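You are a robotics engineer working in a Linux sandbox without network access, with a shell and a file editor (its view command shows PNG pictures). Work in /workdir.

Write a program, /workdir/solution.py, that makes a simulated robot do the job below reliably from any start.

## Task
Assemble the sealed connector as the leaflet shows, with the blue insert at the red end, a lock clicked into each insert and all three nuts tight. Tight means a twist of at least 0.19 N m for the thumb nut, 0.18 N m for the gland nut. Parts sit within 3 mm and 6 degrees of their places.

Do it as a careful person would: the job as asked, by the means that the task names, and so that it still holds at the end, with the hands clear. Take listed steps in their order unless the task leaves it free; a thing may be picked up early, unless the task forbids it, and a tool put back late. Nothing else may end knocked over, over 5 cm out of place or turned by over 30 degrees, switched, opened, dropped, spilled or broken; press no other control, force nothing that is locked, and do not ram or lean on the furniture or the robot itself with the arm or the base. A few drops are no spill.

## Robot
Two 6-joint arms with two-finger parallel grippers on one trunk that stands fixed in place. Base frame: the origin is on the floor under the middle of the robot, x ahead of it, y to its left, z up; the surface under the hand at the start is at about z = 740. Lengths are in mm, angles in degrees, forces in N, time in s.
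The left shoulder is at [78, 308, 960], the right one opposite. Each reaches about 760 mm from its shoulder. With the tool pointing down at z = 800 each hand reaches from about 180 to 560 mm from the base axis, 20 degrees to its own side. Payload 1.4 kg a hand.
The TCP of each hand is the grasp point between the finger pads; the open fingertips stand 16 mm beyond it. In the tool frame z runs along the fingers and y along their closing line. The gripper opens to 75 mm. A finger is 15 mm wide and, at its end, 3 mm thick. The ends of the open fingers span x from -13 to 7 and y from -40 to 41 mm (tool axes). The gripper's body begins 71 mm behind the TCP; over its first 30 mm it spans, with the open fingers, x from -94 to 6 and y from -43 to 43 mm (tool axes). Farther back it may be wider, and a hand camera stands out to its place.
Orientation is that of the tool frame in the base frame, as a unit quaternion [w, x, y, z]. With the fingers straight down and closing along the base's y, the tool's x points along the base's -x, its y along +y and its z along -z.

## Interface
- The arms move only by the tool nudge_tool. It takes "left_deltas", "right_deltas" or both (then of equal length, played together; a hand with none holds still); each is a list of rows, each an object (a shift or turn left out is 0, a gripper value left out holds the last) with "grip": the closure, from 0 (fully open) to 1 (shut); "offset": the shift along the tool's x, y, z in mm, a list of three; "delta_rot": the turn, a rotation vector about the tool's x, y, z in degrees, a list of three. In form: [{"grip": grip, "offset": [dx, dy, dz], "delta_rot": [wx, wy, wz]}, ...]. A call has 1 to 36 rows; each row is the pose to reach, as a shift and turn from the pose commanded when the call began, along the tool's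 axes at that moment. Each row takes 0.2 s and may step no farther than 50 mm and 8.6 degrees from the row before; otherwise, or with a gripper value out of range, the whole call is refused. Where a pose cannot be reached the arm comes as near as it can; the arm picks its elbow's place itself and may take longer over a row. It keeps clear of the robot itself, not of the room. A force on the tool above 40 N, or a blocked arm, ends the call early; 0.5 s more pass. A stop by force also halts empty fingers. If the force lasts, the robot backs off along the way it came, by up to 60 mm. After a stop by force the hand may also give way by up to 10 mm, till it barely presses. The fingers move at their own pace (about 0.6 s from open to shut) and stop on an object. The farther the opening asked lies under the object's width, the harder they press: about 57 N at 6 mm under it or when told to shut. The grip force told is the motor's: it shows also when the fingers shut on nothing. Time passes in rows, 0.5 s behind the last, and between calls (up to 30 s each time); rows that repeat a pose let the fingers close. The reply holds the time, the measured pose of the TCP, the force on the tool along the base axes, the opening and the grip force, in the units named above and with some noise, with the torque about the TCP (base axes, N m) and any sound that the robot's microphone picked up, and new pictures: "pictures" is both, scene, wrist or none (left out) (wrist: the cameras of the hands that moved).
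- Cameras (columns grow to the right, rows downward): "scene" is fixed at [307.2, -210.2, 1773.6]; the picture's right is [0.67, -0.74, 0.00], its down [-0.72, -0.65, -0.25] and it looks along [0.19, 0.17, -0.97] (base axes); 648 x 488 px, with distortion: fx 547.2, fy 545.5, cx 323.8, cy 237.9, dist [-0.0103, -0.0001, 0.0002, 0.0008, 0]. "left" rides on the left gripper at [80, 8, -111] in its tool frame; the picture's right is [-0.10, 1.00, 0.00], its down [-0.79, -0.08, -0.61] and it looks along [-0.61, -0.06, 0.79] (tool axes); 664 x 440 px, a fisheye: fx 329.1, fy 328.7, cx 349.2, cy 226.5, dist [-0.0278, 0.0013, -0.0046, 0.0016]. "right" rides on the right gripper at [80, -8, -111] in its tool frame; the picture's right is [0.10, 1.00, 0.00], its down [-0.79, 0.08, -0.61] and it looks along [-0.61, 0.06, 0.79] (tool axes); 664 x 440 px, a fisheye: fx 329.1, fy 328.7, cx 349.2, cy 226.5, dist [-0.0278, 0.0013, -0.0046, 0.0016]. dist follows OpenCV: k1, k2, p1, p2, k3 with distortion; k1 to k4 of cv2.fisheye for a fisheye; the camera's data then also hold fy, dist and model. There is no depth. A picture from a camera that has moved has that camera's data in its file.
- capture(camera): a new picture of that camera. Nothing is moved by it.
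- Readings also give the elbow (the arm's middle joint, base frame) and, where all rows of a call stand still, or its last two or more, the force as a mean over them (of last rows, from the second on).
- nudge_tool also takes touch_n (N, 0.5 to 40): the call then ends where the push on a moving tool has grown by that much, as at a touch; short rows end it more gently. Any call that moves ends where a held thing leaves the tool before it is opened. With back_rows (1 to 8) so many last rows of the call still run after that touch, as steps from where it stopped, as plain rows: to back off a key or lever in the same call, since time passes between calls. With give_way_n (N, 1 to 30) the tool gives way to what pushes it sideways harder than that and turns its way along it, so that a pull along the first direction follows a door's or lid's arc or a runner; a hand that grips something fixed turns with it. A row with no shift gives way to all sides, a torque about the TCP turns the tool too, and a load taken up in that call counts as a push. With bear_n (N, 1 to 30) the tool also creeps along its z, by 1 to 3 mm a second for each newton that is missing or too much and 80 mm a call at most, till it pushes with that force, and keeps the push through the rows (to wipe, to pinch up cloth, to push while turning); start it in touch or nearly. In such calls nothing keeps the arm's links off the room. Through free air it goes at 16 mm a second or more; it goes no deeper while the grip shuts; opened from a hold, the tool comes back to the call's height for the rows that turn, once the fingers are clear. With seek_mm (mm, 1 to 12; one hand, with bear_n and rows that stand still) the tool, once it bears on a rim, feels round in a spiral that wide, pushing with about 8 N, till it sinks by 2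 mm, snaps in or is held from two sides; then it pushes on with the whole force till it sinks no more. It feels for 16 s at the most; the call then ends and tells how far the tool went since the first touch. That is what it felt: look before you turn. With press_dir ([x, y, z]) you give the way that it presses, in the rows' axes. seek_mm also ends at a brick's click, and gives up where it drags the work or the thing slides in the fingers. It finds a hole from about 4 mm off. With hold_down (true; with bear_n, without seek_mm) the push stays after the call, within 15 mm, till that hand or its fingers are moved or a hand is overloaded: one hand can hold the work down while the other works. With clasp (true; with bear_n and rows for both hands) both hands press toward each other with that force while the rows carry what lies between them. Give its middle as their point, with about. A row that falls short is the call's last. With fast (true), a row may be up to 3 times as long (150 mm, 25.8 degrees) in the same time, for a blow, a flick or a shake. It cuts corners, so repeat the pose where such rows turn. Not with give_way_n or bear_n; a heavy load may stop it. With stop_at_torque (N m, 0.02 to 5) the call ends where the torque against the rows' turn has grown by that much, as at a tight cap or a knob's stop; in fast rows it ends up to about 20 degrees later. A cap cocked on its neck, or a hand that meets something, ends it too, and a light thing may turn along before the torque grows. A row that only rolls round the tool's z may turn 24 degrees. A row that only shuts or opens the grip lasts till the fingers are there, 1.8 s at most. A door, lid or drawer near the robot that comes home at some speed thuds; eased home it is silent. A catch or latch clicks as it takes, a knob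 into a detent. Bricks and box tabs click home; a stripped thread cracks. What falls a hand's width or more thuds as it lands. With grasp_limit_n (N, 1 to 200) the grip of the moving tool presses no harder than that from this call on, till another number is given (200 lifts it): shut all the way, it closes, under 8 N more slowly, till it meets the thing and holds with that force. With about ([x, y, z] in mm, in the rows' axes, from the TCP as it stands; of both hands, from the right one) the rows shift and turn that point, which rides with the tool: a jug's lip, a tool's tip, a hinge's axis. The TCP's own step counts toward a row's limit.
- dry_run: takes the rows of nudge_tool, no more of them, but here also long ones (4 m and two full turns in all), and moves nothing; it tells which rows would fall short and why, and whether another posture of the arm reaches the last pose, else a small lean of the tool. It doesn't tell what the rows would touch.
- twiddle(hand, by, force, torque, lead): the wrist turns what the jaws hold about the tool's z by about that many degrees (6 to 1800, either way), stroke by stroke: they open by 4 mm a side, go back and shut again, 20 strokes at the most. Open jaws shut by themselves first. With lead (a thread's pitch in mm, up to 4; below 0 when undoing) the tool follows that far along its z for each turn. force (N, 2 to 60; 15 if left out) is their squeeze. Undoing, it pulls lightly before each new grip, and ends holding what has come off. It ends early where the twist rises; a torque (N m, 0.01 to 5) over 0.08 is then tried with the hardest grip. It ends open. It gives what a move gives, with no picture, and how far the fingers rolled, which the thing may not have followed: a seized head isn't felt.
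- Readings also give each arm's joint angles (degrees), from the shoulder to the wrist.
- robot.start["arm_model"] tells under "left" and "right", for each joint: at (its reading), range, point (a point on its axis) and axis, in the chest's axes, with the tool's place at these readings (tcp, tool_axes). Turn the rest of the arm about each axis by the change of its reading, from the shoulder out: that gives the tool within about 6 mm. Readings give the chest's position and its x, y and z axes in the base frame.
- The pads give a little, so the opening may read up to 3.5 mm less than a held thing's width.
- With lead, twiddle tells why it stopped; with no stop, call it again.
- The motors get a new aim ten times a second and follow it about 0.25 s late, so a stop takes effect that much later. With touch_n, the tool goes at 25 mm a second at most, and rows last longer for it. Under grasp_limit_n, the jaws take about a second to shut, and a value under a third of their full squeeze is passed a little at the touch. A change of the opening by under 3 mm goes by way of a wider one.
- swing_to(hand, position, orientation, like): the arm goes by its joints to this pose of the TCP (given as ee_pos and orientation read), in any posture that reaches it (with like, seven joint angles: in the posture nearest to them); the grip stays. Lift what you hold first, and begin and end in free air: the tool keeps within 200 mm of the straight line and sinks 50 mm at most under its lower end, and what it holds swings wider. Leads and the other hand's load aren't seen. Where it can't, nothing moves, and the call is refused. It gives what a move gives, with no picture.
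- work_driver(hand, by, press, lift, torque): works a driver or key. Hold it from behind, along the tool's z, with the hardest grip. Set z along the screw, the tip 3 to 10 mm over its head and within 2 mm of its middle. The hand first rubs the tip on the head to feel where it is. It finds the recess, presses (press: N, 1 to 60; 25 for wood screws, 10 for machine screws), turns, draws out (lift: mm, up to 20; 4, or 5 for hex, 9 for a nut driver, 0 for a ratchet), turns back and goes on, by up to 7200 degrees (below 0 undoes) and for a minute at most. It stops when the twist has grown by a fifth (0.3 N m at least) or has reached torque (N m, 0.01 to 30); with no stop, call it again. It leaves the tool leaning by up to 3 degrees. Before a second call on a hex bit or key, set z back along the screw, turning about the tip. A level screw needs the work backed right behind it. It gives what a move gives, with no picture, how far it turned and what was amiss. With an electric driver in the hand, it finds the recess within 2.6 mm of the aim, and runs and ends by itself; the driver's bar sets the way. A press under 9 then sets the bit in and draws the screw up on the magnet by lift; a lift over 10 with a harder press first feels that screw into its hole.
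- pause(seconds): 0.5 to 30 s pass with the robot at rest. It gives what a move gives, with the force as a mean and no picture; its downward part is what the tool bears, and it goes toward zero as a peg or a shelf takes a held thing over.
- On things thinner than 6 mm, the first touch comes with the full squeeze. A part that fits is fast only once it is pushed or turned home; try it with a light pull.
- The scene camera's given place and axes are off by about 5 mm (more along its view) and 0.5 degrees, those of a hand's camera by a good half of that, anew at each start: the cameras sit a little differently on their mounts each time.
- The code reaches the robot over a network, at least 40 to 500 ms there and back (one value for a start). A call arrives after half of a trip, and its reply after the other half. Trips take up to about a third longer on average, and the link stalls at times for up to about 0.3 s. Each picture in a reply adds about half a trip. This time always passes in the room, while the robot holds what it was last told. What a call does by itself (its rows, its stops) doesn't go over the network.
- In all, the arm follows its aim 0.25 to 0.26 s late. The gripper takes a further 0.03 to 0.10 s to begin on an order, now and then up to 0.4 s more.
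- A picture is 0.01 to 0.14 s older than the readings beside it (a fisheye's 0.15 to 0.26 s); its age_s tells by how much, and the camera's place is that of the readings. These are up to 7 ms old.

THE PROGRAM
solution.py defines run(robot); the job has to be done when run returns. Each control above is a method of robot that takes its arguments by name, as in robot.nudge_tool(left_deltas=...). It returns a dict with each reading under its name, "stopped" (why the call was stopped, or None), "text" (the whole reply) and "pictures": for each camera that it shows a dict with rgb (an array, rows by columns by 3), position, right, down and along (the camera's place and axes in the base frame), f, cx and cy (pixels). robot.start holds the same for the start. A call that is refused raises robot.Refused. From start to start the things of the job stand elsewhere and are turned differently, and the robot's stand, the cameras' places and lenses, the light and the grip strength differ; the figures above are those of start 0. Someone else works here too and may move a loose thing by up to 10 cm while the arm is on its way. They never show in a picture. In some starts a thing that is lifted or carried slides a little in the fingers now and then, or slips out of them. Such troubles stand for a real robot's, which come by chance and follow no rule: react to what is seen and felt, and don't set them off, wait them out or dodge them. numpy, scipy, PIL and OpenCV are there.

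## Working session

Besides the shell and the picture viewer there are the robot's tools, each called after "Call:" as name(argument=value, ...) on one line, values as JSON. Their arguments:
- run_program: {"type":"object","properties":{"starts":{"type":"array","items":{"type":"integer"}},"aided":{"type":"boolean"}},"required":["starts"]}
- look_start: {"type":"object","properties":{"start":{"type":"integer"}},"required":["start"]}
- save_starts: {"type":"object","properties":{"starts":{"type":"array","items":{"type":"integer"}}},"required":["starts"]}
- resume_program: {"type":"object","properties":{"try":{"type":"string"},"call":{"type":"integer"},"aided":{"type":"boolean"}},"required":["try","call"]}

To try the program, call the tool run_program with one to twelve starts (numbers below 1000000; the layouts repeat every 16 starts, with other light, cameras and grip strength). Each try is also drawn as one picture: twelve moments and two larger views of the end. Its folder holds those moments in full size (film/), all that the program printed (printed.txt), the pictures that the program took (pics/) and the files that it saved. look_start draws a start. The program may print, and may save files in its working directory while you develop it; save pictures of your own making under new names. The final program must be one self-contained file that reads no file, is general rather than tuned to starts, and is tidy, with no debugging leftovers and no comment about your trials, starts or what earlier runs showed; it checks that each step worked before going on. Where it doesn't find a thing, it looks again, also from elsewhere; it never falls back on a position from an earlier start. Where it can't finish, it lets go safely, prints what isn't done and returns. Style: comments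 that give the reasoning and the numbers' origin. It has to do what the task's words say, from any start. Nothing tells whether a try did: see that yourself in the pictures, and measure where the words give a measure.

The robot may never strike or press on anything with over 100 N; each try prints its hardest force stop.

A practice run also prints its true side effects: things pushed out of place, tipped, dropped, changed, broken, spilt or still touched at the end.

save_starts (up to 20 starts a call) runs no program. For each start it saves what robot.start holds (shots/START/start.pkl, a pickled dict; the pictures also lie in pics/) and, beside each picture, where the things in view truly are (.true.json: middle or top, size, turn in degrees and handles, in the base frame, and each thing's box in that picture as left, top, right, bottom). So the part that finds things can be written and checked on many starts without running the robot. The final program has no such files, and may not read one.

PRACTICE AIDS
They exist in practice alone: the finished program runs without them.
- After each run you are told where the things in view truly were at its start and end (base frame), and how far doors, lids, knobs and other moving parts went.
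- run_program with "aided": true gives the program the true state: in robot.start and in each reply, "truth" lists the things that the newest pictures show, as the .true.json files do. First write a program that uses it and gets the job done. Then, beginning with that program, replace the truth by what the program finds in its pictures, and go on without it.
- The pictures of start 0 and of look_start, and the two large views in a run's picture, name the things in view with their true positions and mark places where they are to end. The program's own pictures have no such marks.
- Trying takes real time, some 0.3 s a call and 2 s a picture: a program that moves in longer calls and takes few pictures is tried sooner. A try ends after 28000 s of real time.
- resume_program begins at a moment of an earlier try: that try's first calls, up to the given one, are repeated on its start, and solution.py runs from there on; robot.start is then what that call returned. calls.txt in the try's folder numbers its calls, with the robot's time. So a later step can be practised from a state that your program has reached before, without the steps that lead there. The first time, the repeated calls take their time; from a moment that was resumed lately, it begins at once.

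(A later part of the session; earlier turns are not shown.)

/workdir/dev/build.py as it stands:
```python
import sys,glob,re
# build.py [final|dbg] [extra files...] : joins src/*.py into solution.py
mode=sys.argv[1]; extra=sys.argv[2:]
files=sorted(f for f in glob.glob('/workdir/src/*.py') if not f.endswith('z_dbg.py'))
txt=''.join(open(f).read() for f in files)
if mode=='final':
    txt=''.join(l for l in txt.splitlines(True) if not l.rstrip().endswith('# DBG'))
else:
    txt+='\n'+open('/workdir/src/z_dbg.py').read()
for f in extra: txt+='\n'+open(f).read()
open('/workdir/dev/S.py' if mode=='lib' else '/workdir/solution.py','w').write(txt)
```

```bash
cd /workdir/dev; cat ../src/e_view.py ../src/f_calib.py; cat lg.sh; python build.py dbg
```

```text
# ---------------------------------------------------------------- seeing

def camera_frame(data):
    u, _, v = np.linalg.svd(np.array([data["right"], data["down"], data["along"]], float).T)
    return frame(u @ v, data["position"])


def lookup(image, uv):
    uv = np.ascontiguousarray(uv, np.float32)
    flat = uv.reshape(-1, uv.shape[-2], 2) if uv.ndim > 2 else uv[None]
    values = cv2.remap(image, flat, None, cv2.INTER_LINEAR, borderMode=cv2.BORDER_REPLICATE)
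    return values.reshape(uv.shape[:-1] + image.shape[2:])


def disc(radius):
    return cv2.getStructuringElement(cv2.MORPH_ELLIPSE, (2 * radius + 1,) * 2)


class View:
    """A picture of a hand's fisheye camera, with the place that it was taken from."""

    def __init__(self, data, arm):
        self.data, self.arm, self.reading = data, arm, arm.reading
        self.opening, self.load = arm.opening, Shape()
        self.focal = np.array([data["f"], data["fy"]])
        self.centre = np.array([data["cx"], data["cy"]])
        self.lens = np.r_[1.0, data["dist"]][::-1]
        self.image = cv2.GaussianBlur(data["rgb"].astype(np.float32), (0, 0), 0.7)
        self.size = np.array(self.image.shape[1::-1])
        self.play = np.zeros(6)   # what the arm's error model leaves unexplained in this one view
        self.place()

    def place(self):
        self.hand = self.arm.true_pose(self.reading) @ twist(self.play)
        self.camera = self.hand @ self.arm.mount
        self.eye = self.camera[:3, 3]
        self.gripper = (fingers(self.opening) + PALM + self.load).at(self.hand)

    def project(self, points):
        local = (points - self.eye) @ self.camera[:3, :3]
        r = np.hypot(local[..., 0], local[..., 1]) + 1e-9
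        angle = np.minimum(np.arctan2(r, local[..., 2]), 1.5)
        bent = angle * np.polyval(self.lens, angle * angle)
        return local[..., :2] * (bent / r)[..., None] * self.focal + self.centre

    def rays(self, uv):
        m = (np.asarray(uv, float) - self.centre) / self.focal
        bent = np.hypot(m[..., 0], m[..., 1]) + 1e-9
        angle = bent
        for _ in range(4):
            angle = bent / np.polyval(self.lens, angle * angle)
        local = np.concatenate([m * (np.sin(angle) / bent)[..., None], np.cos(angle)[..., None]], -1)
        return local @ self.camera[:3, :3].T

    def on_plane(self, uv, z):
        rays = self.rays(uv)
        return self.eye + rays * ((z - self.eye[2]) / np.minimum(rays[..., 2:], -0.05))

    def framed(self, uv, border=3):
        """Inside the picture and inside the lens's circle, which is about 345 px in radius."""
        inside = (uv > border).all(-1) & (uv < self.size - 1 - border).all(-1)
        return inside & (np.linalg.norm(uv - self.centre, axis=-1) < 335)

    def shows(self, points, others=Shape(), margin=1.0):
        seen = self.framed(self.project(points)) & ~self.gripper.hides(points, self.eye, margin)
        return seen & ~others.hides(points, self.eye, 0.5)

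    def cover(self, shape, margin=0):
        """The pixels that a shape fills. The lens bends edges, so points along them are drawn too."""
        mask = np.zeros(self.image.shape[:2], np.uint8)
        for _, corners in shape.solids:
            points = [corners + share * (corners[:, None] - corners) for share in (0.25, 0.5)]
            uv = self.project(np.reshape(points, (-1, 3)))
            cv2.fillConvexPoly(mask, cv2.convexHull((uv * 16).astype(np.int32)), 1, shift=4)
        return cv2.dilate(mask, disc(margin)) > 0

    def blind(self):
        return self.cover(self.gripper, 4) | ~self.framed(self.pixels)

    @property
    def pixels(self):
        return np.dstack(np.meshgrid(*map(np.arange, self.size)))

    def light(self):
        """Log of each colour's brightness, as against the lit table."""
        return np.log((cv2.GaussianBlur(self.image, (0, 0), 0.9) + 8) / (self.arm.table_colour + 8))

    def tints(self):
        """Log of red and of blue over green, as against the table near by: free of cast and shade.

        Each pass takes in more of the table, whose tint drifts smoothly, but crosses no step in tint.
        """
        tints = (self.light[..., ::2] - self.light[..., 1:2]).astype(np.float32)
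        plain = (self.light[..., 1] > SHADE) & (np.abs(tints.sum(2)) < 0.15) & ~self.blind
        for limit in (0.05, 0.05, 0.04, 0.04, 0.03):
            table = np.float32(plain & (np.abs(cv2.blur(tints, (5, 5)) @ [-1, 1]) < limit))[..., None]
            share = cv2.blur(table, (121, 121))[..., None]
            tints -= cv2.blur(tints * table, (121, 121)) / (share + 0.02)
        return tints

    def coloured(self, tint):
        """How much each pixel looks like a thing of that tint, from 0 to 1."""
        blue, plain = self.tints @ [-1, 1], np.abs(self.tints.sum(2)) < 0.3
        if tint is GREY:   # grey and white are bluer than the table by 0.05 to 0.3, blue is by 1.1
            return np.float32(np.clip(blue / 0.04 - 0.6, 0, 1) * (plain & (blue < 0.6)))
        if tint is BARE:   # shade next to red or brown things is warmer by up to 0.2
            return np.float32(plain & (blue > -0.2) & (blue < 0.045) & (self.light[..., 1] > SHADE))
        if tint is MIXED:
            return 1 - self.coloured(BARE)
        along = self.tints @ tint / norm(tint)
        across = np.abs(self.tints @ (tint[1], -tint[0])) / norm(tint)
        return ((along > 0.55 * norm(tint)) & (across < 0.33 * along)).astype(np.float32)

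    def normals(self, points, tangents):
        uv = self.project(points)
        along = self.project(points + 0.1 * tangents) - uv
        along /= np.linalg.norm(along, axis=-1, keepdims=True) + 1e-12
        return uv, along[..., ::-1] * [1, -1]

    def find_edges(self, uv, normals, window):
        """For each point, how far along its normal the likeliest edge lies (px), and its contrast."""
        steps = np.arange(-window - 1, window + 1.01, 0.5)
        along = normals[:, ::-1] * [1, -1]
        strip = sum(lookup(self.image, (uv + side * along)[:, None] + steps[:, None] * normals[:, None])
                    for side in (-1.3, 0.0, 1.3)) / 3
        slope = np.linalg.norm(strip[:, 2:] - strip[:, :-2], axis=2)
        contrast = slope / np.sqrt(strip[:, 1:-1].mean(2) + 10)   # grain grows with the root of the light
        steps = steps[2:-2]
        peak = (slope[:, 1:-1] >= slope[:, :-2]) & (slope[:, 1:-1] > slope[:, 2:])
        merit = peak * np.minimum(contrast[:, 1:-1], 1.5) * np.exp(-0.5 * (steps / (0.6 * window)) ** 2)
        best, rows = merit.argmax(1), np.arange(len(uv))
        a, b, c = (slope[rows, best + i] for i in range(3))
        offset = steps[best] + np.clip(0.25 * (a - c) / np.minimum(a - 2 * b + c, -1e-6), -0.5, 0.5)
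        return offset, contrast[rows, best + 1] * peak[rows, best]

    def crests(self):
        """The picture's edges, thinned and made alike in strength, as vectors at twice their angle.

        Doubling the angle drops the sign of the contrast, which depends on what lies behind a part.
        """
        gx, gy = (cv2.Sobel(self.image, -1, *order) / 8 for order in ((1, 0), (0, 1)))
        field = np.dstack([(gx * gx - gy * gy).sum(2), 2 * (gx * gy).sum(2)])
        size, angle = cv2.cartToPolar(field[..., 0], field[..., 1])
        pixels, normal = self.pixels, np.dstack([np.cos(angle / 2), np.sin(angle / 2)])
        crest = (size >= lookup(size, pixels + normal)) & (size >= lookup(size, pixels - normal))
        trust = np.clip(np.sqrt(size / (self.image.mean(2) + 10)) / FAINT - 0.8, 0, 1) * crest
        return 3 * cv2.GaussianBlur(field * (trust / (size + 1e-6))[..., None], (0, 0), 1.2)

    def votes(self, shape, pose, moves, others=Shape()):
        """About what share of a shape's edges lies on the picture's, for each shift of its pose."""
        points, tangents = shape.edges(apply(inv(pose), self.eye))
        points, tangents = apply(pose, points), tangents @ pose[:3, :3].T
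        seen = np.flatnonzero(self.shows(points, others))
        seen = seen[::1 + len(seen) // 150]
        if len(seen) < 8:
            return np.zeros(len(moves))
        c, s = self.normals(points[seen], tangents[seen])[1].T
        found = lookup(self.crests, self.project(points[seen] + moves[:, None]))
        return (found[..., 0] * (c * c - s * s) + found[..., 1] * 2 * c * s).mean(1)


FAINT = 0.25   # the least contrast that stands out of the grain
SHADE = -1.0   # log of the brightness of the table's deepest shade


class Fit:
    """The pose at which a shape's edges lie on those of one or more pictures.

    spread: how far the pose may lie from prior (mm and degrees, along and about axes).
    score: the share of the visible edges that was found; seen: how many points were visible.
    """

    def __init__(self, views, shape, pose, spread, prior=None, axes=np.eye(3), others=Shape(),
                 windows=(5, 3.5, 2.5, 2, 1.5), margin=1.0):
        prior = pose if prior is None else prior
        stiff = np.diag(1 / np.array(spread, float) ** 2)
        pivot = shape.corners.mean(0) if shape.solids else shape.points.mean(0)
        for window in windows:
            centre = apply(pose, pivot)
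            rows, misses, strength = [np.zeros((0, 6))], [np.zeros(0)], [np.zeros(0)]
            for view in views:
                points, tangents = shape.edges(apply(inv(pose), view.eye))
                points, tangents = apply(pose, points), tangents @ pose[:3, :3].T
                seen = view.shows(points, others, margin) if margin else view.framed(view.project(points))
                if not seen.any():
                    continue
                points = points[seen]
                uv, normals = view.normals(points, tangents[seen])
                slope = np.stack([((view.project(points + 0.05 * axis) - uv) * normals).sum(1) / 0.05
                                  for axis in axes.T], 1)
                rows.append(np.c_[slope, np.radians(np.cross((points - centre) @ axes, slope))])
                miss, contrast = view.find_edges(uv, normals, window)
                misses.append(miss)
                strength.append(contrast)
            J, miss, contrast = np.vstack(rows), np.concatenate(misses), np.concatenate(strength)
            back = np.r_[(apply(prior, pivot) - centre) @ axes,
                         rotvec(prior[:3, :3] @ pose[:3, :3].T) @ axes]
            # Neighbouring samples err together, so each counts as if it were good to 1 px only.
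            trust = np.clip(contrast / FAINT - 0.8, 0, 1)
            step = np.zeros(6)
            for _ in range(5):
                weight = trust / (1 + ((miss - J @ step) / (0.3 * window)) ** 2)
                self.information = J.T @ (J * weight[:, None])
                step = np.linalg.solve(self.information + stiff, J.T @ (weight * miss) + stiff @ back)
            pose = shift(*centre + axes @ step[:3]) @ frame(rot(axes @ step[3:])) @ shift(*-centre) @ pose
        self.pose, self.pivot, self.seen = pose, pivot, len(miss)
        self.pull = J.T @ (weight * (miss - J @ step))
        self.score = float((trust * (np.abs(miss - J @ step) < 0.8)).sum()) / max(self.seen, 12)
        self.doubt = np.sqrt(np.linalg.inv(self.information + stiff).diagonal())


def lattice(reach, step, axes=np.eye(3)):
    """Shifts on a grid, as far as reach along each of the axes."""
    ticks = [np.arange(-(limit // step), limit // step + 1) * step for limit in reach]
    return np.array(list(itertools.product(*ticks))) @ axes.T


def likeliest(view, shape, poses, moves, others=Shape(), count=4):
    """The few best of all the poses under all the shifts, no two of them alike."""
    votes = np.array([view.votes(shape, pose, moves, others) for pose in poses])
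    corners, chosen = shape.corners, []
    for index in np.argsort(-votes, axis=None)[:40 * count]:
        pose = shift(*moves[index % len(moves)]) @ poses[index // len(moves)]
        uv = view.project(apply(pose, corners))
        if all(np.linalg.norm(uv - other, axis=1).mean() > 3.5 for _, other in chosen):
            chosen.append((pose, uv))
            if len(chosen) == count:
                break
    return [pose for pose, _ in chosen]


def locate(view, shape, prior, spread, axes=np.eye(3), others=Shape()):
    """Like Fit, but searching first: a fit alone can settle on the far side of a thin wall.

    The search leaves range and tilt to the fit, so a poor result is searched from once more.
    """
    spread, pose, best = np.array(spread, float), prior, None
    for _ in range(3):
        centre = apply(pose, shape.corners.mean(0))
        step = norm(centre - view.eye) / 150   # about 2 px
        notch = math.degrees(3 * step / np.ptp(shape.corners, axis=0).max())
        wide = spread[3:] == spread[3:].max()
        poses = [shift(*centre) @ turn(*angles) @ shift(*-centre) @ pose
                 for angles in lattice(2 * spread[3:] * wide, notch, axes)]
        sight = np.abs((centre - view.eye) @ axes)   # a shift along the line of sight hardly shows
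        moves = lattice(2.5 * spread[:3] * (sight < sight.max()), step, axes)
        fit = max((Fit([view], shape, guess, spread, prior, axes, others)
                   for guess in likeliest(view, shape, poses, moves, others)), key=lambda fit: fit.score)
        if best and fit.score < best.score + 0.03:
            return max(best, fit, key=lambda fit: fit.score)
        best, pose = fit, fit.pose
        if not 0.33 < fit.score < 0.78:
            break
    return best


# ---------------------------------------------------------------- calibration
# How large each of an arm's errors tends to be: the wrist joints carry the task's "2 to 6 degrees".
ERROR_SPREAD = np.array([0.7, 0.8, 0.8, 3.5, 1.5, 2.5] + [12.0] * 3 + [1.5] * 3 + [0.2] * 3)
PLAY_SPREAD = np.array([0.7] * 3 + [0.15] * 3)
FLAT = np.array([300, 300, 0.2, 0.1, 0.1, 90])   # a thing on the table can only slide and turn


def find_mount(arm, views):
    """The camera sits up to 7 mm off its given place; the outline of the open fingers shows where."""
    for view in views:
        view.camera, view.eye = arm.mount, arm.mount[:3, 3]
    spread, home = [4, 4, 4, 0.3, 0.3, 0.3], np.eye(4)
    trials = [Fit(views[:2], FINGER_OUTLINE, shift(x, 0, z), spread, home, windows=(9, 6, 4, 2), margin=0)
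              for x, z in ((0, 0), (5, -5), (-5, 5), (4, 4), (-4, -4))]
    best = max(trials, key=lambda fit: fit.score).pose
    fit = Fit(views, FINGER_OUTLINE, best, spread, home, windows=(3, 2, 1.5), margin=0)
    arm.mount = inv(fit.pose) @ arm.mount
    for view in views:
        view.place()
    return fit.score


class Sighting:
    """What one picture says about a part, in the camera's frame so that it outlasts a calibration."""

    def __init__(self, view, part, fit):
        axes = np.kron(np.eye(2), view.camera[:3, :3])
        self.view, self.part, self.pivot = view, part, fit.pivot
        self.pose = inv(view.camera) @ fit.pose
        self.information, self.pull = axes.T @ fit.information @ axes, axes.T @ fit.pull

    def miss(self):
        pose = inv(self.view.camera) @ self.part.pose
        return np.r_[apply(pose, self.pivot) - apply(self.pose, self.pivot),
                     rotvec(pose[:3, :3] @ self.pose[:3, :3].T)]


def leverage(view):
    """How the hand shifts (at the base's origin) and turns with each error of the arm and the play."""
    arm, errors, columns = view.arm, view.arm.errors, []
    q = arm.inverse(view.reading)[0]
    for change in np.eye(21) * 1e-3:
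        arm.correct(errors + change[:15])
        columns.append(untwist(arm.place_of(q) @ twist(view.play + change[15:]) @ inv(view.hand)) * 1e3)
    arm.correct(errors)
    return np.array(columns).T


def calibrate(arms, sightings, rounds=5):
    """Bundle adjustment of the arms' errors, each view's play and the poses of parts on the table."""
    views = list(dict.fromkeys(s.view for s in sightings))
    pivots = {s.part: s.pivot for s in sightings}
    unknown = {**dict.fromkeys(arms, ERROR_SPREAD), **dict.fromkeys(views, PLAY_SPREAD),
               **dict.fromkeys(pivots, FLAT)}
    ends = np.cumsum([len(spread) for spread in unknown.values()])
    index = {key: np.arange(end - len(unknown[key]), end) for key, end in zip(unknown, ends)}
    stiff = 1 / np.concatenate(list(unknown.values())) ** 2
    for count in range(rounds):
        drift = [np.r_[0, 0, part.pose[2, 3] - TABLE, np.degrees(np.cross([0, 0, 1], part.pose[:3, 2]))]
                 for part in pivots]
        H = np.diag(stiff)
        b = -stiff * np.concatenate([arm.errors for arm in arms] + [view.play for view in views] + drift)
        levers = {view: leverage(view) for view in views}
        for s in sightings:
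            lever, miss = levers[s.view], s.miss()
            swing = np.radians(np.cross(lever[3:].T, apply(s.part.pose, s.pivot))).T
            J = np.kron(np.eye(2), s.view.camera[:3, :3].T) @ np.c_[-np.r_[lever[:3] + swing, lever[3:]], np.eye(6)]
            # A false sighting loses its say; one that misses by 1 px all over counts half.
            weight = 0.5 / (1 + (count > 0) * (miss @ s.information @ miss) / 60)
            at = np.r_[index[s.view.arm], index[s.view], index[s.part]]
            H[np.ix_(at, at)] += weight * J.T @ s.information @ J
            b[at] += weight * J.T @ (s.pull - s.information @ miss)
        step = np.linalg.solve(H, b)
        for arm in arms:
            arm.correct(arm.errors + step[index[arm]])
        for view in views:
            view.play = view.play + step[index[view]]
            view.place()
        for part, pivot in pivots.items():
            centre = apply(part.pose, pivot)
            part.pose = shift(*centre) @ twist(step[index[part]]) @ shift(*-centre) @ part.pose
#!/bin/bash
# lg.sh run pattern [width]
grep -hE "$2" /workdir/runs/$1/out.txt | sed -E "s/np.float64\(([^)]*)\)/\1/g; s/  +/ /g; s/\[ /[/g; s/\.0([], )])/\1/g; s/\.([] ])/\1/g" | cut -c1-${3:-170}
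```

Call:
run_program(starts=[7,2,5,8], aided=true)

```text
start 7: the program ran to its end; ended at 1284 s after 582 calls; force stops 6, the hardest at 56 N; side effects: none; picture: runs/025_start7/film.png
truly, at the start (base frame, mm): connector shell middle [480.0, -15.0, 780.0], turned -90.0 degrees; blue contact insert middle [559.0, 34.0, 758.0], turned -78.0 degrees; white contact insert middle [531.0, 121.0, 758.0], turned 69.0 degrees; green contact insert middle [554.0, 172.0, 758.0], turned 38.0 degrees; yellow contact insert middle [368.0, 108.0, 758.0], turned -13.0 degrees; gasket middle [294.0, -8.0, 749.0], turned 107.0 degrees; connector hood middle [553.0, -192.0, 768.0], turned -168.0 degrees; insert lock middle [290.0, 124.0, 750.0], turned 140.0 degrees; insert lock middle [440.0, 128.0, 750.0], turned 110.0 degrees; insert lock middle [440.0, 222.0, 757.0], turned 3.0 degrees; insert lock middle [630.0, 175.0, 750.0], turned -122.0 degrees; thumb nut middle [381.0, -155.0, 747.0], turned -85.0 degrees; thumb nut middle [305.0, -144.0, 747.0], turned -140.0 degrees; gland nut middle [291.0, -241.0, 749.0], turned 149.0 degrees; gasket rest middle [353.0, -15.0, 746.0], turned -90.0 degrees; clothes peg middle [350.0, 430.0, 745.0], turned -10.0 degrees
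truly, at the end (base frame, mm): connector shell middle [424.0, -124.0, 780.0], turned -94.0 degrees; white contact insert middle [425.0, -112.0, 764.0], turned 86.0 degrees; gasket middle [424.0, -125.0, 758.0], turned 86.0 degrees; connector hood middle [423.0, -123.0, 789.0], turned -94.0 degrees; insert lock middle [425.0, -112.0, 782.0], turned 86.0 degrees; thumb nut middle [379.0, -154.0, 747.0], turned -80.0 degrees; thumb nut middle [428.0, -60.0, 814.0], turned 119.0 degrees; gland nut middle [291.0, -241.0, 749.0], turned 149.0 degrees; clothes peg middle [350.0, 430.0, 745.0], turned -10.0 degrees; peg tub middle [350.0, 305.0, 760.0], turned -90.0 degrees; lock rack middle [417.0, 220.0, 748.0], turned -87.0 degrees; orange t-shirt middle [548.0, 547.0, 766.0], its own corners (two of the hem, then the upper outer ends) [[567.0, 546.0, 741.0], [515.0, 589.0, 741.0], [482.0, 616.0, 745.0], [635.0, 501.0, 741.0]], the middle of its top edge [508.0, 655.0, 741.0], 24% lying open
fit the thumb nut: the right arm was stopped on its way
fit the thumb nut: the right arm was stopped on its way
fit the thumb nut: the fingers did not close on the thumb nut
fit the thumb nut: the fingers did not close on the thumb nut
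fit the thumb nut: the fingers did not close on the thumb nut
fit the thumb nut: the fingers did not close on the thumb nut
Not done: fit the thumb nut; tighten the thumb nut; fit the gland nut; tighten the gland nut

start 2: the program ran to its end; ended at 1820 s after 1012 calls; force stops 0; side effects: none; picture: runs/025_start2/film.png
truly, at the start (base frame, mm): connector shell middle [533.0, -62.0, 780.0], turned 0.0 degrees; blue contact insert middle [501.0, 39.0, 758.0], turned -90.0 degrees; white contact insert middle [326.0, 2.0, 758.0], turned 19.0 degrees; green contact insert middle [550.0, 41.0, 758.0], turned -20.0 degrees; yellow contact insert middle [447.0, 49.0, 758.0], turned 9.0 degrees; gasket middle [366.0, -119.0, 754.0], turned 102.0 degrees; connector hood middle [542.0, -286.0, 768.0], turned 168.0 degrees; insert lock middle [391.0, 107.0, 757.0], turned 0.0 degrees; insert lock middle [352.0, 58.0, 750.0], turned -90.0 degrees; insert lock middle [483.0, 107.0, 757.0], turned 0.0 degrees; insert lock middle [605.0, 76.0, 750.0], turned -177.0 degrees; thumb nut middle [293.0, -170.0, 747.0], turned -168.0 degrees; thumb nut middle [292.0, -343.0, 747.0], turned -35.0 degrees; gland nut middle [323.0, -269.0, 749.0], turned 28.0 degrees; gasket rest middle [353.0, -115.0, 746.0], turned -90.0 degrees; peg tub middle [350.0, 205.0, 760.0], turned -90.0 degrees
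truly, at the end (base frame, mm): connector shell middle [431.0, -163.0, 780.0], turned 85.0 degrees; green contact insert middle [432.0, -151.0, 764.0], turned -95.0 degrees; yellow contact insert middle [434.0, -127.0, 764.0], turned 85.0 degrees; gasket middle [431.0, -163.0, 758.0], turned 85.0 degrees; connector hood middle [431.0, -163.0, 789.0], turned -95.0 degrees; insert lock middle [432.0, -151.0, 782.0], turned -95.0 degrees; insert lock middle [434.0, -127.0, 782.0], turned 85.0 degrees; thumb nut middle [425.0, -227.0, 814.0], turned 121.0 degrees; thumb nut middle [436.0, -99.0, 814.0], turned 121.0 degrees; gland nut middle [431.0, -163.0, 817.0], turned -68.0 degrees; clothes peg middle [350.0, 330.0, 745.0], turned -10.0 degrees; peg tub middle [350.0, 205.0, 760.0], turned -90.0 degrees; orange t-shirt middle [547.0, 447.0, 766.0], its own corners (two of the hem, then the upper outer ends) [[567.0, 446.0, 741.0], [515.0, 489.0, 741.0], [482.0, 516.0, 745.0], [635.0, 401.0, 741.0]], the middle of its top edge [508.0, 555.0, 741.0], 24% lying open; gasket rest middle [352.0, -113.0, 746.0], turned -90.0 degrees; lock rack middle [459.0, 106.0, 748.0], turned -89.0 degrees
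tighten the thumb nut: the thumb nut does not get tight
fit the gland nut: the gland nut does not go down
The connector is assembled and its nuts are tight.

start 5: the program ran to its end; ended at 1337 s after 546 calls; force stops 0; side effects: none; picture: runs/025_start5/film.png
truly, at the start (base frame, mm): connector shell middle [529.0, -42.0, 780.0], turned 11.0 degrees; blue contact insert middle [582.0, 51.0, 758.0], turned -28.0 degrees; white contact insert middle [379.0, 157.0, 758.0], turned -172.0 degrees; green contact insert middle [600.0, 114.0, 758.0], turned 163.0 degrees; yellow contact insert middle [451.0, 165.0, 758.0], turned -3.0 degrees; gasket middle [345.0, 35.0, 754.0], turned -91.0 degrees; connector hood middle [568.0, -149.0, 768.0], turned 7.0 degrees; insert lock middle [505.0, 187.0, 750.0], turned -170.0 degrees; insert lock middle [505.0, 274.0, 757.0], turned -6.0 degrees; insert lock middle [551.0, 269.0, 757.0], turned -6.0 degrees; insert lock middle [509.0, 120.0, 750.0], turned 95.0 degrees; thumb nut middle [418.0, -133.0, 747.0], turned 96.0 degrees; thumb nut middle [336.0, -206.0, 747.0], turned 66.0 degrees; gland nut middle [277.0, -16.0, 749.0], turned -42.0 degrees; clothes peg middle [350.0, 480.0, 745.0], turned -10.0 degrees; gasket rest middle [345.0, 35.0, 746.0], turned -91.0 degrees
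truly, at the end (base frame, mm): connector shell middle [374.0, -88.0, 780.0], turned 29.0 degrees; blue contact insert middle [343.0, -106.0, 764.0], turned -151.0 degrees; white contact insert middle [364.0, -94.0, 764.0], turned 29.0 degrees; green contact insert middle [385.0, -82.0, 764.0], turned 30.0 degrees; yellow contact insert middle [406.0, -70.0, 764.0], turned -151.0 degrees; gasket middle [373.0, -87.0, 758.0], turned -151.0 degrees; connector hood middle [373.0, -88.0, 789.0], turned 29.0 degrees; insert lock middle [343.0, -106.0, 782.0], turned -151.0 degrees; insert lock middle [406.0, -70.0, 782.0], turned 29.0 degrees; insert lock middle [385.0, -82.0, 782.0], turned 29.0 degrees; insert lock middle [364.0, -94.0, 782.0], turned 29.0 degrees; thumb nut middle [407.0, -170.0, 747.0], turned -113.0 degrees; thumb nut middle [336.0, -206.0, 747.0], turned 66.0 degrees; gland nut middle [277.0, -16.0, 749.0], turned -42.0 degrees; peg tub middle [350.0, 355.0, 760.0], turned -90.0 degrees; clothes peg middle [350.0, 480.0, 745.0], turned -10.0 degrees
fit the thumb nut: the thumb nut does not go down
fit the thumb nut: no good grip on the thumb nut was found
fit the thumb nut: no good grip on the thumb nut was found
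fit the thumb nut: no good grip on the thumb nut was found
fit the thumb nut: no good grip on the thumb nut was found
fit the thumb nut: no good grip on the thumb nut was found
Not done: fit the thumb nut; tighten the thumb nut; fit the thumb nut; tighten the thumb nut; fit the gland nut; tighten the gland nut

start 8: the program ran to its end; ended at 1882 s after 748 calls; force stops 0; side effects: none; picture: runs/025_start8/film.png
truly, at the start (base frame, mm): connector shell middle [545.0, -7.0, 780.0], turned 1.0 degrees; blue contact insert middle [496.0, 111.0, 758.0], turned -90.0 degrees; white contact insert middle [411.0, 98.0, 758.0], turned -149.0 degrees; green contact insert middle [513.0, 152.0, 758.0], turned -122.0 degrees; yellow contact insert middle [505.0, 61.0, 758.0], turned -19.0 degrees; gasket middle [284.0, 66.0, 742.0], turned 91.0 degrees; connector hood middle [526.0, -120.0, 768.0], turned 28.0 degrees; insert lock middle [373.0, 144.0, 750.0], turned 93.0 degrees; insert lock middle [402.0, 201.0, 750.0], turned -144.0 degrees; insert lock middle [515.0, 203.0, 750.0], turned -24.0 degrees; insert lock middle [626.0, 246.0, 750.0], turned -169.0 degrees; thumb nut middle [413.0, -94.0, 747.0], turned -116.0 degrees; thumb nut middle [414.0, -4.0, 747.0], turned -55.0 degrees; gland nut middle [384.0, -148.0, 749.0], turned -97.0 degrees; clothes peg middle [350.0, 480.0, 745.0], turned -10.0 degrees; gasket rest middle [353.0, 35.0, 746.0], turned -90.0 degrees
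truly, at the end (base frame, mm): connector shell middle [347.0, -110.0, 786.0], turned 86.0 degrees; blue contact insert middle [345.0, -145.0, 767.0], turned -94.0 degrees; white contact insert middle [347.0, -121.0, 769.0], turned -94.0 degrees; green contact insert middle [348.0, -97.0, 771.0], turned 86.0 degrees; yellow contact insert middle [350.0, -73.0, 772.0], turned -94.0 degrees; gasket middle [347.0, -108.0, 764.0], turned 86.0 degrees; connector hood middle [347.0, -111.0, 795.0], turned 86.0 degrees; insert lock middle [345.0, -146.0, 785.0], turned 87.0 degrees; insert lock middle [347.0, -122.0, 787.0], turned 86.0 degrees; insert lock middle [348.0, -98.0, 789.0], turned -93.0 degrees; insert lock middle [350.0, -74.0, 790.0], turned 87.0 degrees; thumb nut middle [343.0, -176.0, 815.0], turned 178.0 degrees; thumb nut middle [417.0, -4.0, 747.0], turned -57.0 degrees; gland nut middle [390.0, -149.0, 749.0], turned -98.0 degrees; peg tub middle [350.0, 355.0, 760.0], turned -90.0 degrees; clothes peg middle [350.0, 480.0, 745.0], turned -10.0 degrees
fit the gasket: the gasket does not go down
fit the gasket: the gasket does not go down
fit the thumb nut: no good grip on the thumb nut was found
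fit the thumb nut: no good grip on the thumb nut was found
fit the thumb nut: no good grip on the thumb nut was found
fit the thumb nut: no good grip on the thumb nut was found
fit the thumb nut: no good grip on the thumb nut was found
fit the thumb nut: no good grip on the thumb nut was found
Not done: fit the thumb nut; tighten the thumb nut; fit the gland nut; tighten the gland nut
```

```bash
cd /workdir/dev; ./lg.sh 025_start2 "STROKE|TIGHTEN|SETBACK|TASK (tighten|fit the (thumb|gland))|INSPECT (thumb|gland)" 150 | awk 'NR<=140'
```

```text
[397] TASK fit the thumb nut 0
[416] INSPECT thumb nut 0.81 92 [-0.1 -0 5.3 -0.1 -0.3 -0 ] TRUE [447, -187, 820] yaw 175 tilt 0 foot 813.0
[416] TASK tighten the thumb nut 0
[417] INSPECT thumb nut 0.9 92 [-0.1 -0.1 5.2 -0 -0.4 -0 ] TRUE [447, -187, 820] yaw 175 tilt 0 foot 813.0
[418] INSPECT thumb nut 0.82 91 [-0.1 -0.1 4.7 0.4 0 -0 ] TRUE [447, -187, 820] yaw 175 tilt 0 foot 813.0
[419] INSPECT thumb nut 0.83 92 [-0.1 0.1 4.5 -0 0.2 -0 ] TRUE [447, -187, 820] yaw 175 tilt 0 foot 813.0
[427] STROKE 4.5 9 1 [2.2 -2.4 15.6] 0.06 23.1 
[430] INSPECT thumb nut 0.75 92 [-0 0.1 4.3 -0.1 0.3 0 ] TRUE [447, -187, 819] yaw 6 tilt 0 foot 812.0
[435] STROKE 4.3 10 1 [3.2 -3.8 15.2] 0.05 24.1 
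[438] INSPECT thumb nut 0.85 92 [-0.1 0.1 4 0 0.3 0 ] TRUE [447, -187, 819] yaw -164 tilt 0 foot 812.0
[443] STROKE 4 11 1 [2.5 -1.7 18 ] 0.05 24.8 
[446] INSPECT thumb nut 0.88 92 [0 0.1 3.7 -0.1 0.4 0 ] TRUE [447, -187, 818] yaw 28 tilt 0 foot 811.0
[451] STROKE 3.7 12 1 [-0.5 -2.3 17.5] 0.03 23.1 
[454] INSPECT thumb nut 0.83 92 [-0 0.1 3.2 -0.2 0.5 0 ] TRUE [448, -188, 818] yaw -130 tilt 0 foot 811.0
[458] STROKE 3.2 10 1 [0.5 -3.1 13.9] 0.03 24.1 
[461] INSPECT thumb nut 0.8 92 [-0.1 0.2 2.8 -0.1 0.5 -0 ] TRUE [448, -188, 818] yaw 60 tilt 0 foot 811.0
[466] STROKE 2.8 11 1 [2.4 -3.2 16.3] 0.02 24.8 
[469] INSPECT thumb nut 0.89 92 [0 0.1 2.4 -0 0.5 -0 ] TRUE [448, -188, 817] yaw -108 tilt 0 foot 810.0
[473] STROKE 2.4 9 1 [2.8 -0.7 14.4] 0.01 24.1 
[476] INSPECT thumb nut 0.86 93 [0.1 0 1.8 -0.2 0.4 -0 ] TRUE [448, -188, 817] yaw 86 tilt 0 foot 810.0
[481] STROKE 1.8 10 1 [-1.5 -3.5 14 ] 0.08 23.1 
[484] INSPECT thumb nut 0.89 92 [0 0.1 1.5 -0 0.4 -0 ] TRUE [449, -187, 816] yaw -83 tilt 0 foot 809.0
[489] STROKE 1.5 11 1 [3.6 -2.3 17.7] 0.05 24.4 
[492] INSPECT thumb nut 0.9 92 [0.1 0.1 1 -0.1 0.5 -0 ] TRUE [449, -188, 816] yaw 107 tilt 0 foot 809.0
[496] STROKE 1 9 1 [0.9 -2.2 16.5] 0.02 24.8 
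[499] INSPECT thumb nut 0.87 92 [0 0.3 0.5 0 0.5 -0 ] TRUE [449, -188, 815] yaw -61 tilt 0 foot 808.0
[504] STROKE 0.5 10 1 [2.1 -1.2 13.7] 0.01 23.1 
[507] INSPECT thumb nut 0.88 80 [0.1 0.2 -0 -0 0.4 -0 ] TRUE [450, -188, 815] yaw 141 tilt 0 foot 808.0
[512] STROKE -0 11 1 [2.4 -2.3 17.2] 0.06 24.1 
[515] INSPECT thumb nut 0.85 80 [0 0.2 -0.4 -0.1 0.4 -0 ] TRUE [450, -188, 814] yaw -31 tilt 0 foot 807.0
[520] STROKE -0.4 12 0.96 [-2.2 -0.8 2.3] -0.02 24.8 
[534] TIGHTEN 1.13 [-0.3 -6 26.7] [0.12, 0.17, 0.17, 0.2, 0.25, 0.29, 0.27, 0.26, 0.34, 0.3, 0.38, 0.36] 
[537] INSPECT thumb nut 0.81 81 [-0 0.3 -0.9 -0 0.4 -0 ] TRUE [451, -187, 814] yaw 143 tilt 0 foot 807.0
[537] TASK fit the thumb nut 0
[556] INSPECT thumb nut 0.71 90 [-0.1 0.1 5.5 -0.1 -0.1 0 ] TRUE [413, -65, 820] yaw -168 tilt 0 foot 813.0
[556] TASK tighten the thumb nut 0
[557] INSPECT thumb nut 0.88 91 [-0 0.2 5.6 0.2 -0.4 0 ] TRUE [413, -65, 820] yaw -168 tilt 0 foot 813.0
[558] INSPECT thumb nut 0.76 92 [-0.1 0.1 5.2 0.1 0.1 0 ] TRUE [413, -65, 820] yaw -168 tilt 0 foot 813.0
[559] INSPECT thumb nut 0.86 92 [-0 0.2 4.7 -0.3 0.1 -0 ] TRUE [413, -65, 820] yaw -168 tilt 0 foot 813.0
[567] STROKE 4.7 9 1 [2.6 -0.9 14.8] 0.04 23.1 
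[570] INSPECT thumb nut 0.79 92 [-0.2 0.2 4.6 -0.2 0.1 -0 ] TRUE [413, -65, 819] yaw 23 tilt 0 foot 812.0
[575] STROKE 4.6 10 1 [0.2 -3.2 14.5] 0.05 24.1 
[578] INSPECT thumb nut 0.83 92 [-0.2 0.3 4.4 -0.1 0.2 -0 ] TRUE [413, -64, 819] yaw -148 tilt 0 foot 812.0
[583] STROKE 4.4 11 1 [-0.5 -3.4 15.2] 0.08 24.8 
[586] INSPECT thumb nut 0.8 92 [-0.2 0.4 4 -0.2 0 -0 ] TRUE [413, -65, 818] yaw 43 tilt 0 foot 811.0
[590] STROKE 4 9 1 [-0.8 -1.9 11.9] 0.04 24.4 
[593] INSPECT thumb nut 0.82 92 [-0.2 0 4.2 -0.3 -0 -0 ] TRUE [414, -64, 818] yaw -123 tilt 0 foot 811.0
[598] STROKE 4.2 10 1 [3.1 -1.9 16.2] 0.08 23.1 
[601] INSPECT thumb nut 0.83 92 [-0.1 0.1 4.2 -0.2 -0 0 ] TRUE [414, -64, 818] yaw 68 tilt 0 foot 811.0
[606] STROKE 4.2 11 1 [1.7 -1.5 15.5] 0.05 24.4 
[609] INSPECT thumb nut 0.75 92 [-0.2 0.1 4.3 -0.1 -0.2 -0 ] TRUE [415, -64, 817] yaw -101 tilt 0 foot 810.0
[614] STROKE 4.3 12 1 [0.7 -2.2 15.8] 0.06 24.8 
[617] INSPECT thumb nut 0.89 92 [-0.1 0.1 4.3 -0 -0.4 -0 ] TRUE [415, -64, 817] yaw 90 tilt 0 foot 810.0
[621] STROKE 4.3 10 1 [1.4 -1.1 16 ] 0.03 23.1 
[624] INSPECT thumb nut 0.84 92 [-0.1 0.2 4.2 0.2 -0.6 0 ] TRUE [415, -63, 816] yaw -69 tilt 0 foot 809.0
[628] STROKE 4.2 8 1 [0 -1.8 10.3] 0.04 23.4 
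[631] INSPECT thumb nut 0.68 92 [-0.3 0.2 4.2 -0 -0.6 0 ] TRUE [416, -63, 816] yaw 115 tilt 0 foot 809.0
[636] STROKE 4.2 9 1 [1.2 -2.5 14.2] 0.06 24.4 
[639] INSPECT thumb nut 0.61 92 [-0.1 0.3 3.8 -0.1 -0.6 0 ] TRUE [417, -62, 815] yaw -57 tilt 0 foot 808.0
[644] STROKE 3.8 10 1 [3.4 -2.2 18.7] 0.06 24.8 
[647] INSPECT thumb nut 0.71 92 [-0.2 0.2 3.7 0 -0.6 0 ] TRUE [418, -62, 815] yaw 132 tilt 0 foot 808.0
[652] STROKE 3.7 11 1 [1.6 -3.5 14.9] 0.03 24.4 
[655] INSPECT thumb nut 0.78 92 [-0.2 0.2 3.7 0.1 -0.6 0 ] TRUE [418, -61, 814] yaw -36 tilt 0 foot 807.0
[659] STROKE 3.7 9 0.9 [-2.2 -0.6 0.5] -0.07 23.1 
[671] TIGHTEN 1.02 [1.1 -3 25.3] [0.15, 0.19, 0.22, 0.24, 0.25, 0.29, 0.37, 0.39] 
[674] INSPECT thumb nut 0.83 92 [0 0 3.6 -0.1 -0.2 -0 ] TRUE [419, -60, 814] yaw 157 tilt 0 foot 807.0
[679] STROKE 3.6 10 0.01 [0.7 2.2 3.3] -0.06 24.4 
[686] TIGHTEN 0.04 [-3.1 2.1 25.4] [0.28, 0.36, 0.4] 
[689] INSPECT thumb nut 0.66 92 [-0.3 0.4 3.5 -0.1 -0.7 0 ] TRUE [420, -64, 814] yaw 151 tilt 0 foot 807.0
[694] STROKE 3.5 11 0.01 [-2.5 -0.3 2.5] -0.09 23.4 
[701] TIGHTEN 0.04 [-3.8 2.6 25.5] [0.3, 0.42, 0.43] 
[704] INSPECT thumb nut 0.82 92 [-0.1 -0 3.7 -0 -0.3 0 ] TRUE [421, -66, 814] yaw 142 tilt 0 foot 807.0
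[709] STROKE 3.7 12 0 [0 1 2.5] -0.06 23.4 
[715] TIGHTEN 0.04 [-2.8 3.4 23.5] [0.3, 0.36, 0.35] 
[718] INSPECT thumb nut 0.8 92 [-0 -0 3.8 -0.2 -0.1 -0 ] TRUE [421, -70, 814] yaw 138 tilt 0 foot 807.0
[722] STROKE 3.8 10 0.01 [0.2 1.4 3.8] -0.11 23.1 
[728] TIGHTEN 0.06 [-3.1 0.9 20.9] [0.21, 0.4, 0.47] 
[731] INSPECT thumb nut 0.77 92 [0.1 0 3.6 -0.3 0.2 -0 ] TRUE [423, -72, 814] yaw 137 tilt 0 foot 807.0
[736] STROKE 3.6 11 0.02 [0.7 2.2 4.4] -0.15 23.1 
[742] TIGHTEN 0.07 [-2.7 1.1 20.7] [0.19, 0.45, 0.49] 
[745] INSPECT thumb nut 0.77 92 [0.1 0 3.5 -0.1 0 0 ] TRUE [425, -75, 814] yaw 136 tilt 0 foot 807.0
[750] STROKE 3.5 12 0.02 [0.2 1.6 2.5] -0.14 23.1 
[756] TIGHTEN 0.06 [-4.3 1.9 21.2] [0.22, 0.35, 0.46] 
[759] INSPECT thumb nut 0.73 92 [-0.1 -0.1 3.7 -0 -0.4 -0 ] TRUE [425, -78, 814] yaw 135 tilt 0 foot 807.0
[763] STROKE 3.7 10 0.01 [2.1 2.7 4 ] -0.08 23.1 
[770] TIGHTEN 0.05 [-3.1 2.3 25.4] [0.12, 0.45, 0.53] 
[773] INSPECT thumb nut 0.74 92 [-0.2 -0 3.7 -0 -0.7 0 ] TRUE [428, -81, 814] yaw 133 tilt 0 foot 807.0
[777] STROKE 3.7 8 0 [1.1 1.9 3.9] -0.11 23.1 
[784] TIGHTEN 0.05 [-2.1 2.6 21.4] [0.22, 0.45, 0.42] 
[787] INSPECT thumb nut 0.68 92 [-0.3 0.2 3.8 0.1 -0.7 0 ] TRUE [428, -84, 814] yaw 130 tilt 0 foot 807.0
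[792] STROKE 3.8 9 0 [0.3 0.6 4.1] -0.04 23.1 
[799] TIGHTEN 0.05 [-2.1 3.6 22.9] [0.22, 0.45, 0.51] 
[802] INSPECT thumb nut 0.67 92 [-0.3 0.3 3.7 -0.1 -0.6 0 ] TRUE [429, -87, 814] yaw 128 tilt 0 foot 807.0
[807] STROKE 3.7 10 0 [1.3 1.8 2.8] -0.06 23.1 
[813] TIGHTEN 0.05 [-3 1.8 20.7] [0.12, 0.4, 0.49] 
[816] INSPECT thumb nut 0.73 92 [-0.2 0.2 3.8 0 -0.6 0 ] TRUE [431, -90, 814] yaw 125 tilt 0 foot 807.0
[821] STROKE 3.8 11 0 [1.5 2.1 4.7] -0.1 23.1 
[827] TIGHTEN 0.05 [-1.1 2.2 22 ] [0.22, 0.42, 0.44] 
[830] INSPECT thumb nut 0.72 92 [0 0.1 3.6 -0.1 0.2 0 ] TRUE [432, -93, 814] yaw 124 tilt 0 foot 807.0
[835] STROKE 3.6 12 0.01 [1.5 2.7 3.9] -0.11 23.1 
[841] TIGHTEN 0.05 [-2.6 1.8 21.7] [0.2, 0.43, 0.52] 
[844] INSPECT thumb nut 0.71 92 [-0.1 0.1 3.6 0.1 -0.5 0 ] TRUE [432, -97, 814] yaw 122 tilt 0 foot 807.0
[848] STROKE 3.6 10 0.01 [0.5 1.9 3.9] -0.03 23.1 
[854] TIGHTEN 0.06 [-2 2 20.7] [0.22, 0.36, 0.48] 
[857] INSPECT thumb nut 0.68 92 [-0.2 0.3 3.5 -0.1 -0.4 0 ] TRUE [433, -100, 814] yaw 121 tilt 0 foot 807.0
[857] SETBACK tighten the thumb nut the thumb nut does not get tight
[858] TASK tighten the thumb nut 1
[859] INSPECT thumb nut 0.88 81 [-0.2 0.4 -1.2 -0 -0.2 0 ] TRUE [433, -100, 814] yaw 121 tilt 0 foot 807.0
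[860] INSPECT thumb nut 0.71 80 [0 0.1 -1.4 0 -0 0 ] TRUE [433, -100, 814] yaw 121 tilt 0 foot 807.0
[861] INSPECT thumb nut 0.87 79 [-0.2 0.1 -1 -0.2 0.1 -0 ] TRUE [433, -100, 814] yaw 121 tilt 0 foot 807.0
[869] STROKE -1 9 0 [-0.1 1.2 4.3] -0.08 24.8 
[884] TIGHTEN 0.16 [-1.5 1.4 18 ] [0.36, 0.3, 0.29, 0.3, 0.28, 0.27, 0.2, -0.04, -0.04, 0.14, 0.35, 0.4] 
[887] INSPECT thumb nut 0.72 79 [-0.3 0.2 -0.8 -0.2 0.1 -0 ] TRUE [433, -100, 814] yaw 120 tilt 0 foot 807.0
[887] TASK fit the gland nut 0
[906] SETBACK fit the gland nut the gland nut does not go down
[916] TASK fit the gland nut 1
[936] INSPECT gland nut 0.78 188 [0.1 -0.1 4.6 0.7 0.1 -0 ] TRUE [432, -162, 821] yaw -61 tilt 0 foot 812.0
[936] TASK tighten the gland nut 0
[937] INSPECT gland nut 0.77 191 [-0.2 -0.3 4.2 0.1 -0.4 -0 ] TRUE [432, -162, 821] yaw -61 tilt 0 foot 812.0
[938] INSPECT gland nut 0.75 188 [0.1 -0.1 3.9 0.3 0.2 -0 ] TRUE [432, -162, 821] yaw -61 tilt 0 foot 812.0
[939] INSPECT gland nut 0.7 190 [0.2 -0.1 3.6 -0.2 0.1 0 ] TRUE [432, -162, 821] yaw -61 tilt 0 foot 812.0
[947] STROKE 3.6 9 1 [-1.4 -1.8 14.2] 0.02 32.3 
[950] INSPECT gland nut 0.7 190 [0.1 -0 3.4 -0.2 0.3 0 ] TRUE [431, -162, 820] yaw 132 tilt 0 foot 811.0
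[955] STROKE 3.4 10 1 [3.3 -2.4 16.5] 0.03 32.3 
[958] INSPECT gland nut 0.7 189 [0.2 -0.1 3.1 -0.4 0.3 0 ] TRUE [431, -163, 820] yaw -37 tilt 0 foot 810.0
[962] STROKE 3.1 8 1 [2 1.2 15.3] 0.05 32.7 
[965] INSPECT gland nut 0.7 190 [0.2 -0.1 2.7 -0.5 0.5 0 ] TRUE [431, -163, 819] yaw 155 tilt 0 foot 810.0
[970] STROKE 2.7 9 1 [0.1 -0.5 15.9] 0.04 32 
[973] INSPECT gland nut 0.71 190 [0.3 -0.1 2 -0.1 0.2 0 ] TRUE [431, -163, 818] yaw -12 tilt 0 foot 809.0
[978] STROKE 2 10 1 [2.2 -0.7 17.1] 0.06 32.7 
[981] INSPECT gland nut 0.68 190 [0.3 -0.1 1.4 -0.1 0.2 0 ] TRUE [431, -163, 818] yaw 180 tilt 0 foot 808.0
[986] STROKE 1.4 11 1 [2.4 -1.5 17.8] 0.02 32.3 
[989] INSPECT gland nut 0.69 190 [0.2 -0.2 0.7 -0.1 0.5 0 ] TRUE [431, -163, 817] yaw 14 tilt 0 foot 807.0
[993] STROKE 0.7 9 0.38 [1.3 -0.2 1.8] -0.12 32.7 
[1007] TIGHTEN 0.52 [0.7 1.7 24.8] [0.19, 0.18, 0.23, 0.28, 0.26, 0.3, 0.3, 0.3, 0.3, 0.51, 0.73] 
[1010] INSPECT gland nut 0.67 188 [0.3 -0.3 0.2 -0.5 0.2 0 ] TRUE [431, -163, 817] yaw -68 tilt 0 foot 807.0
```

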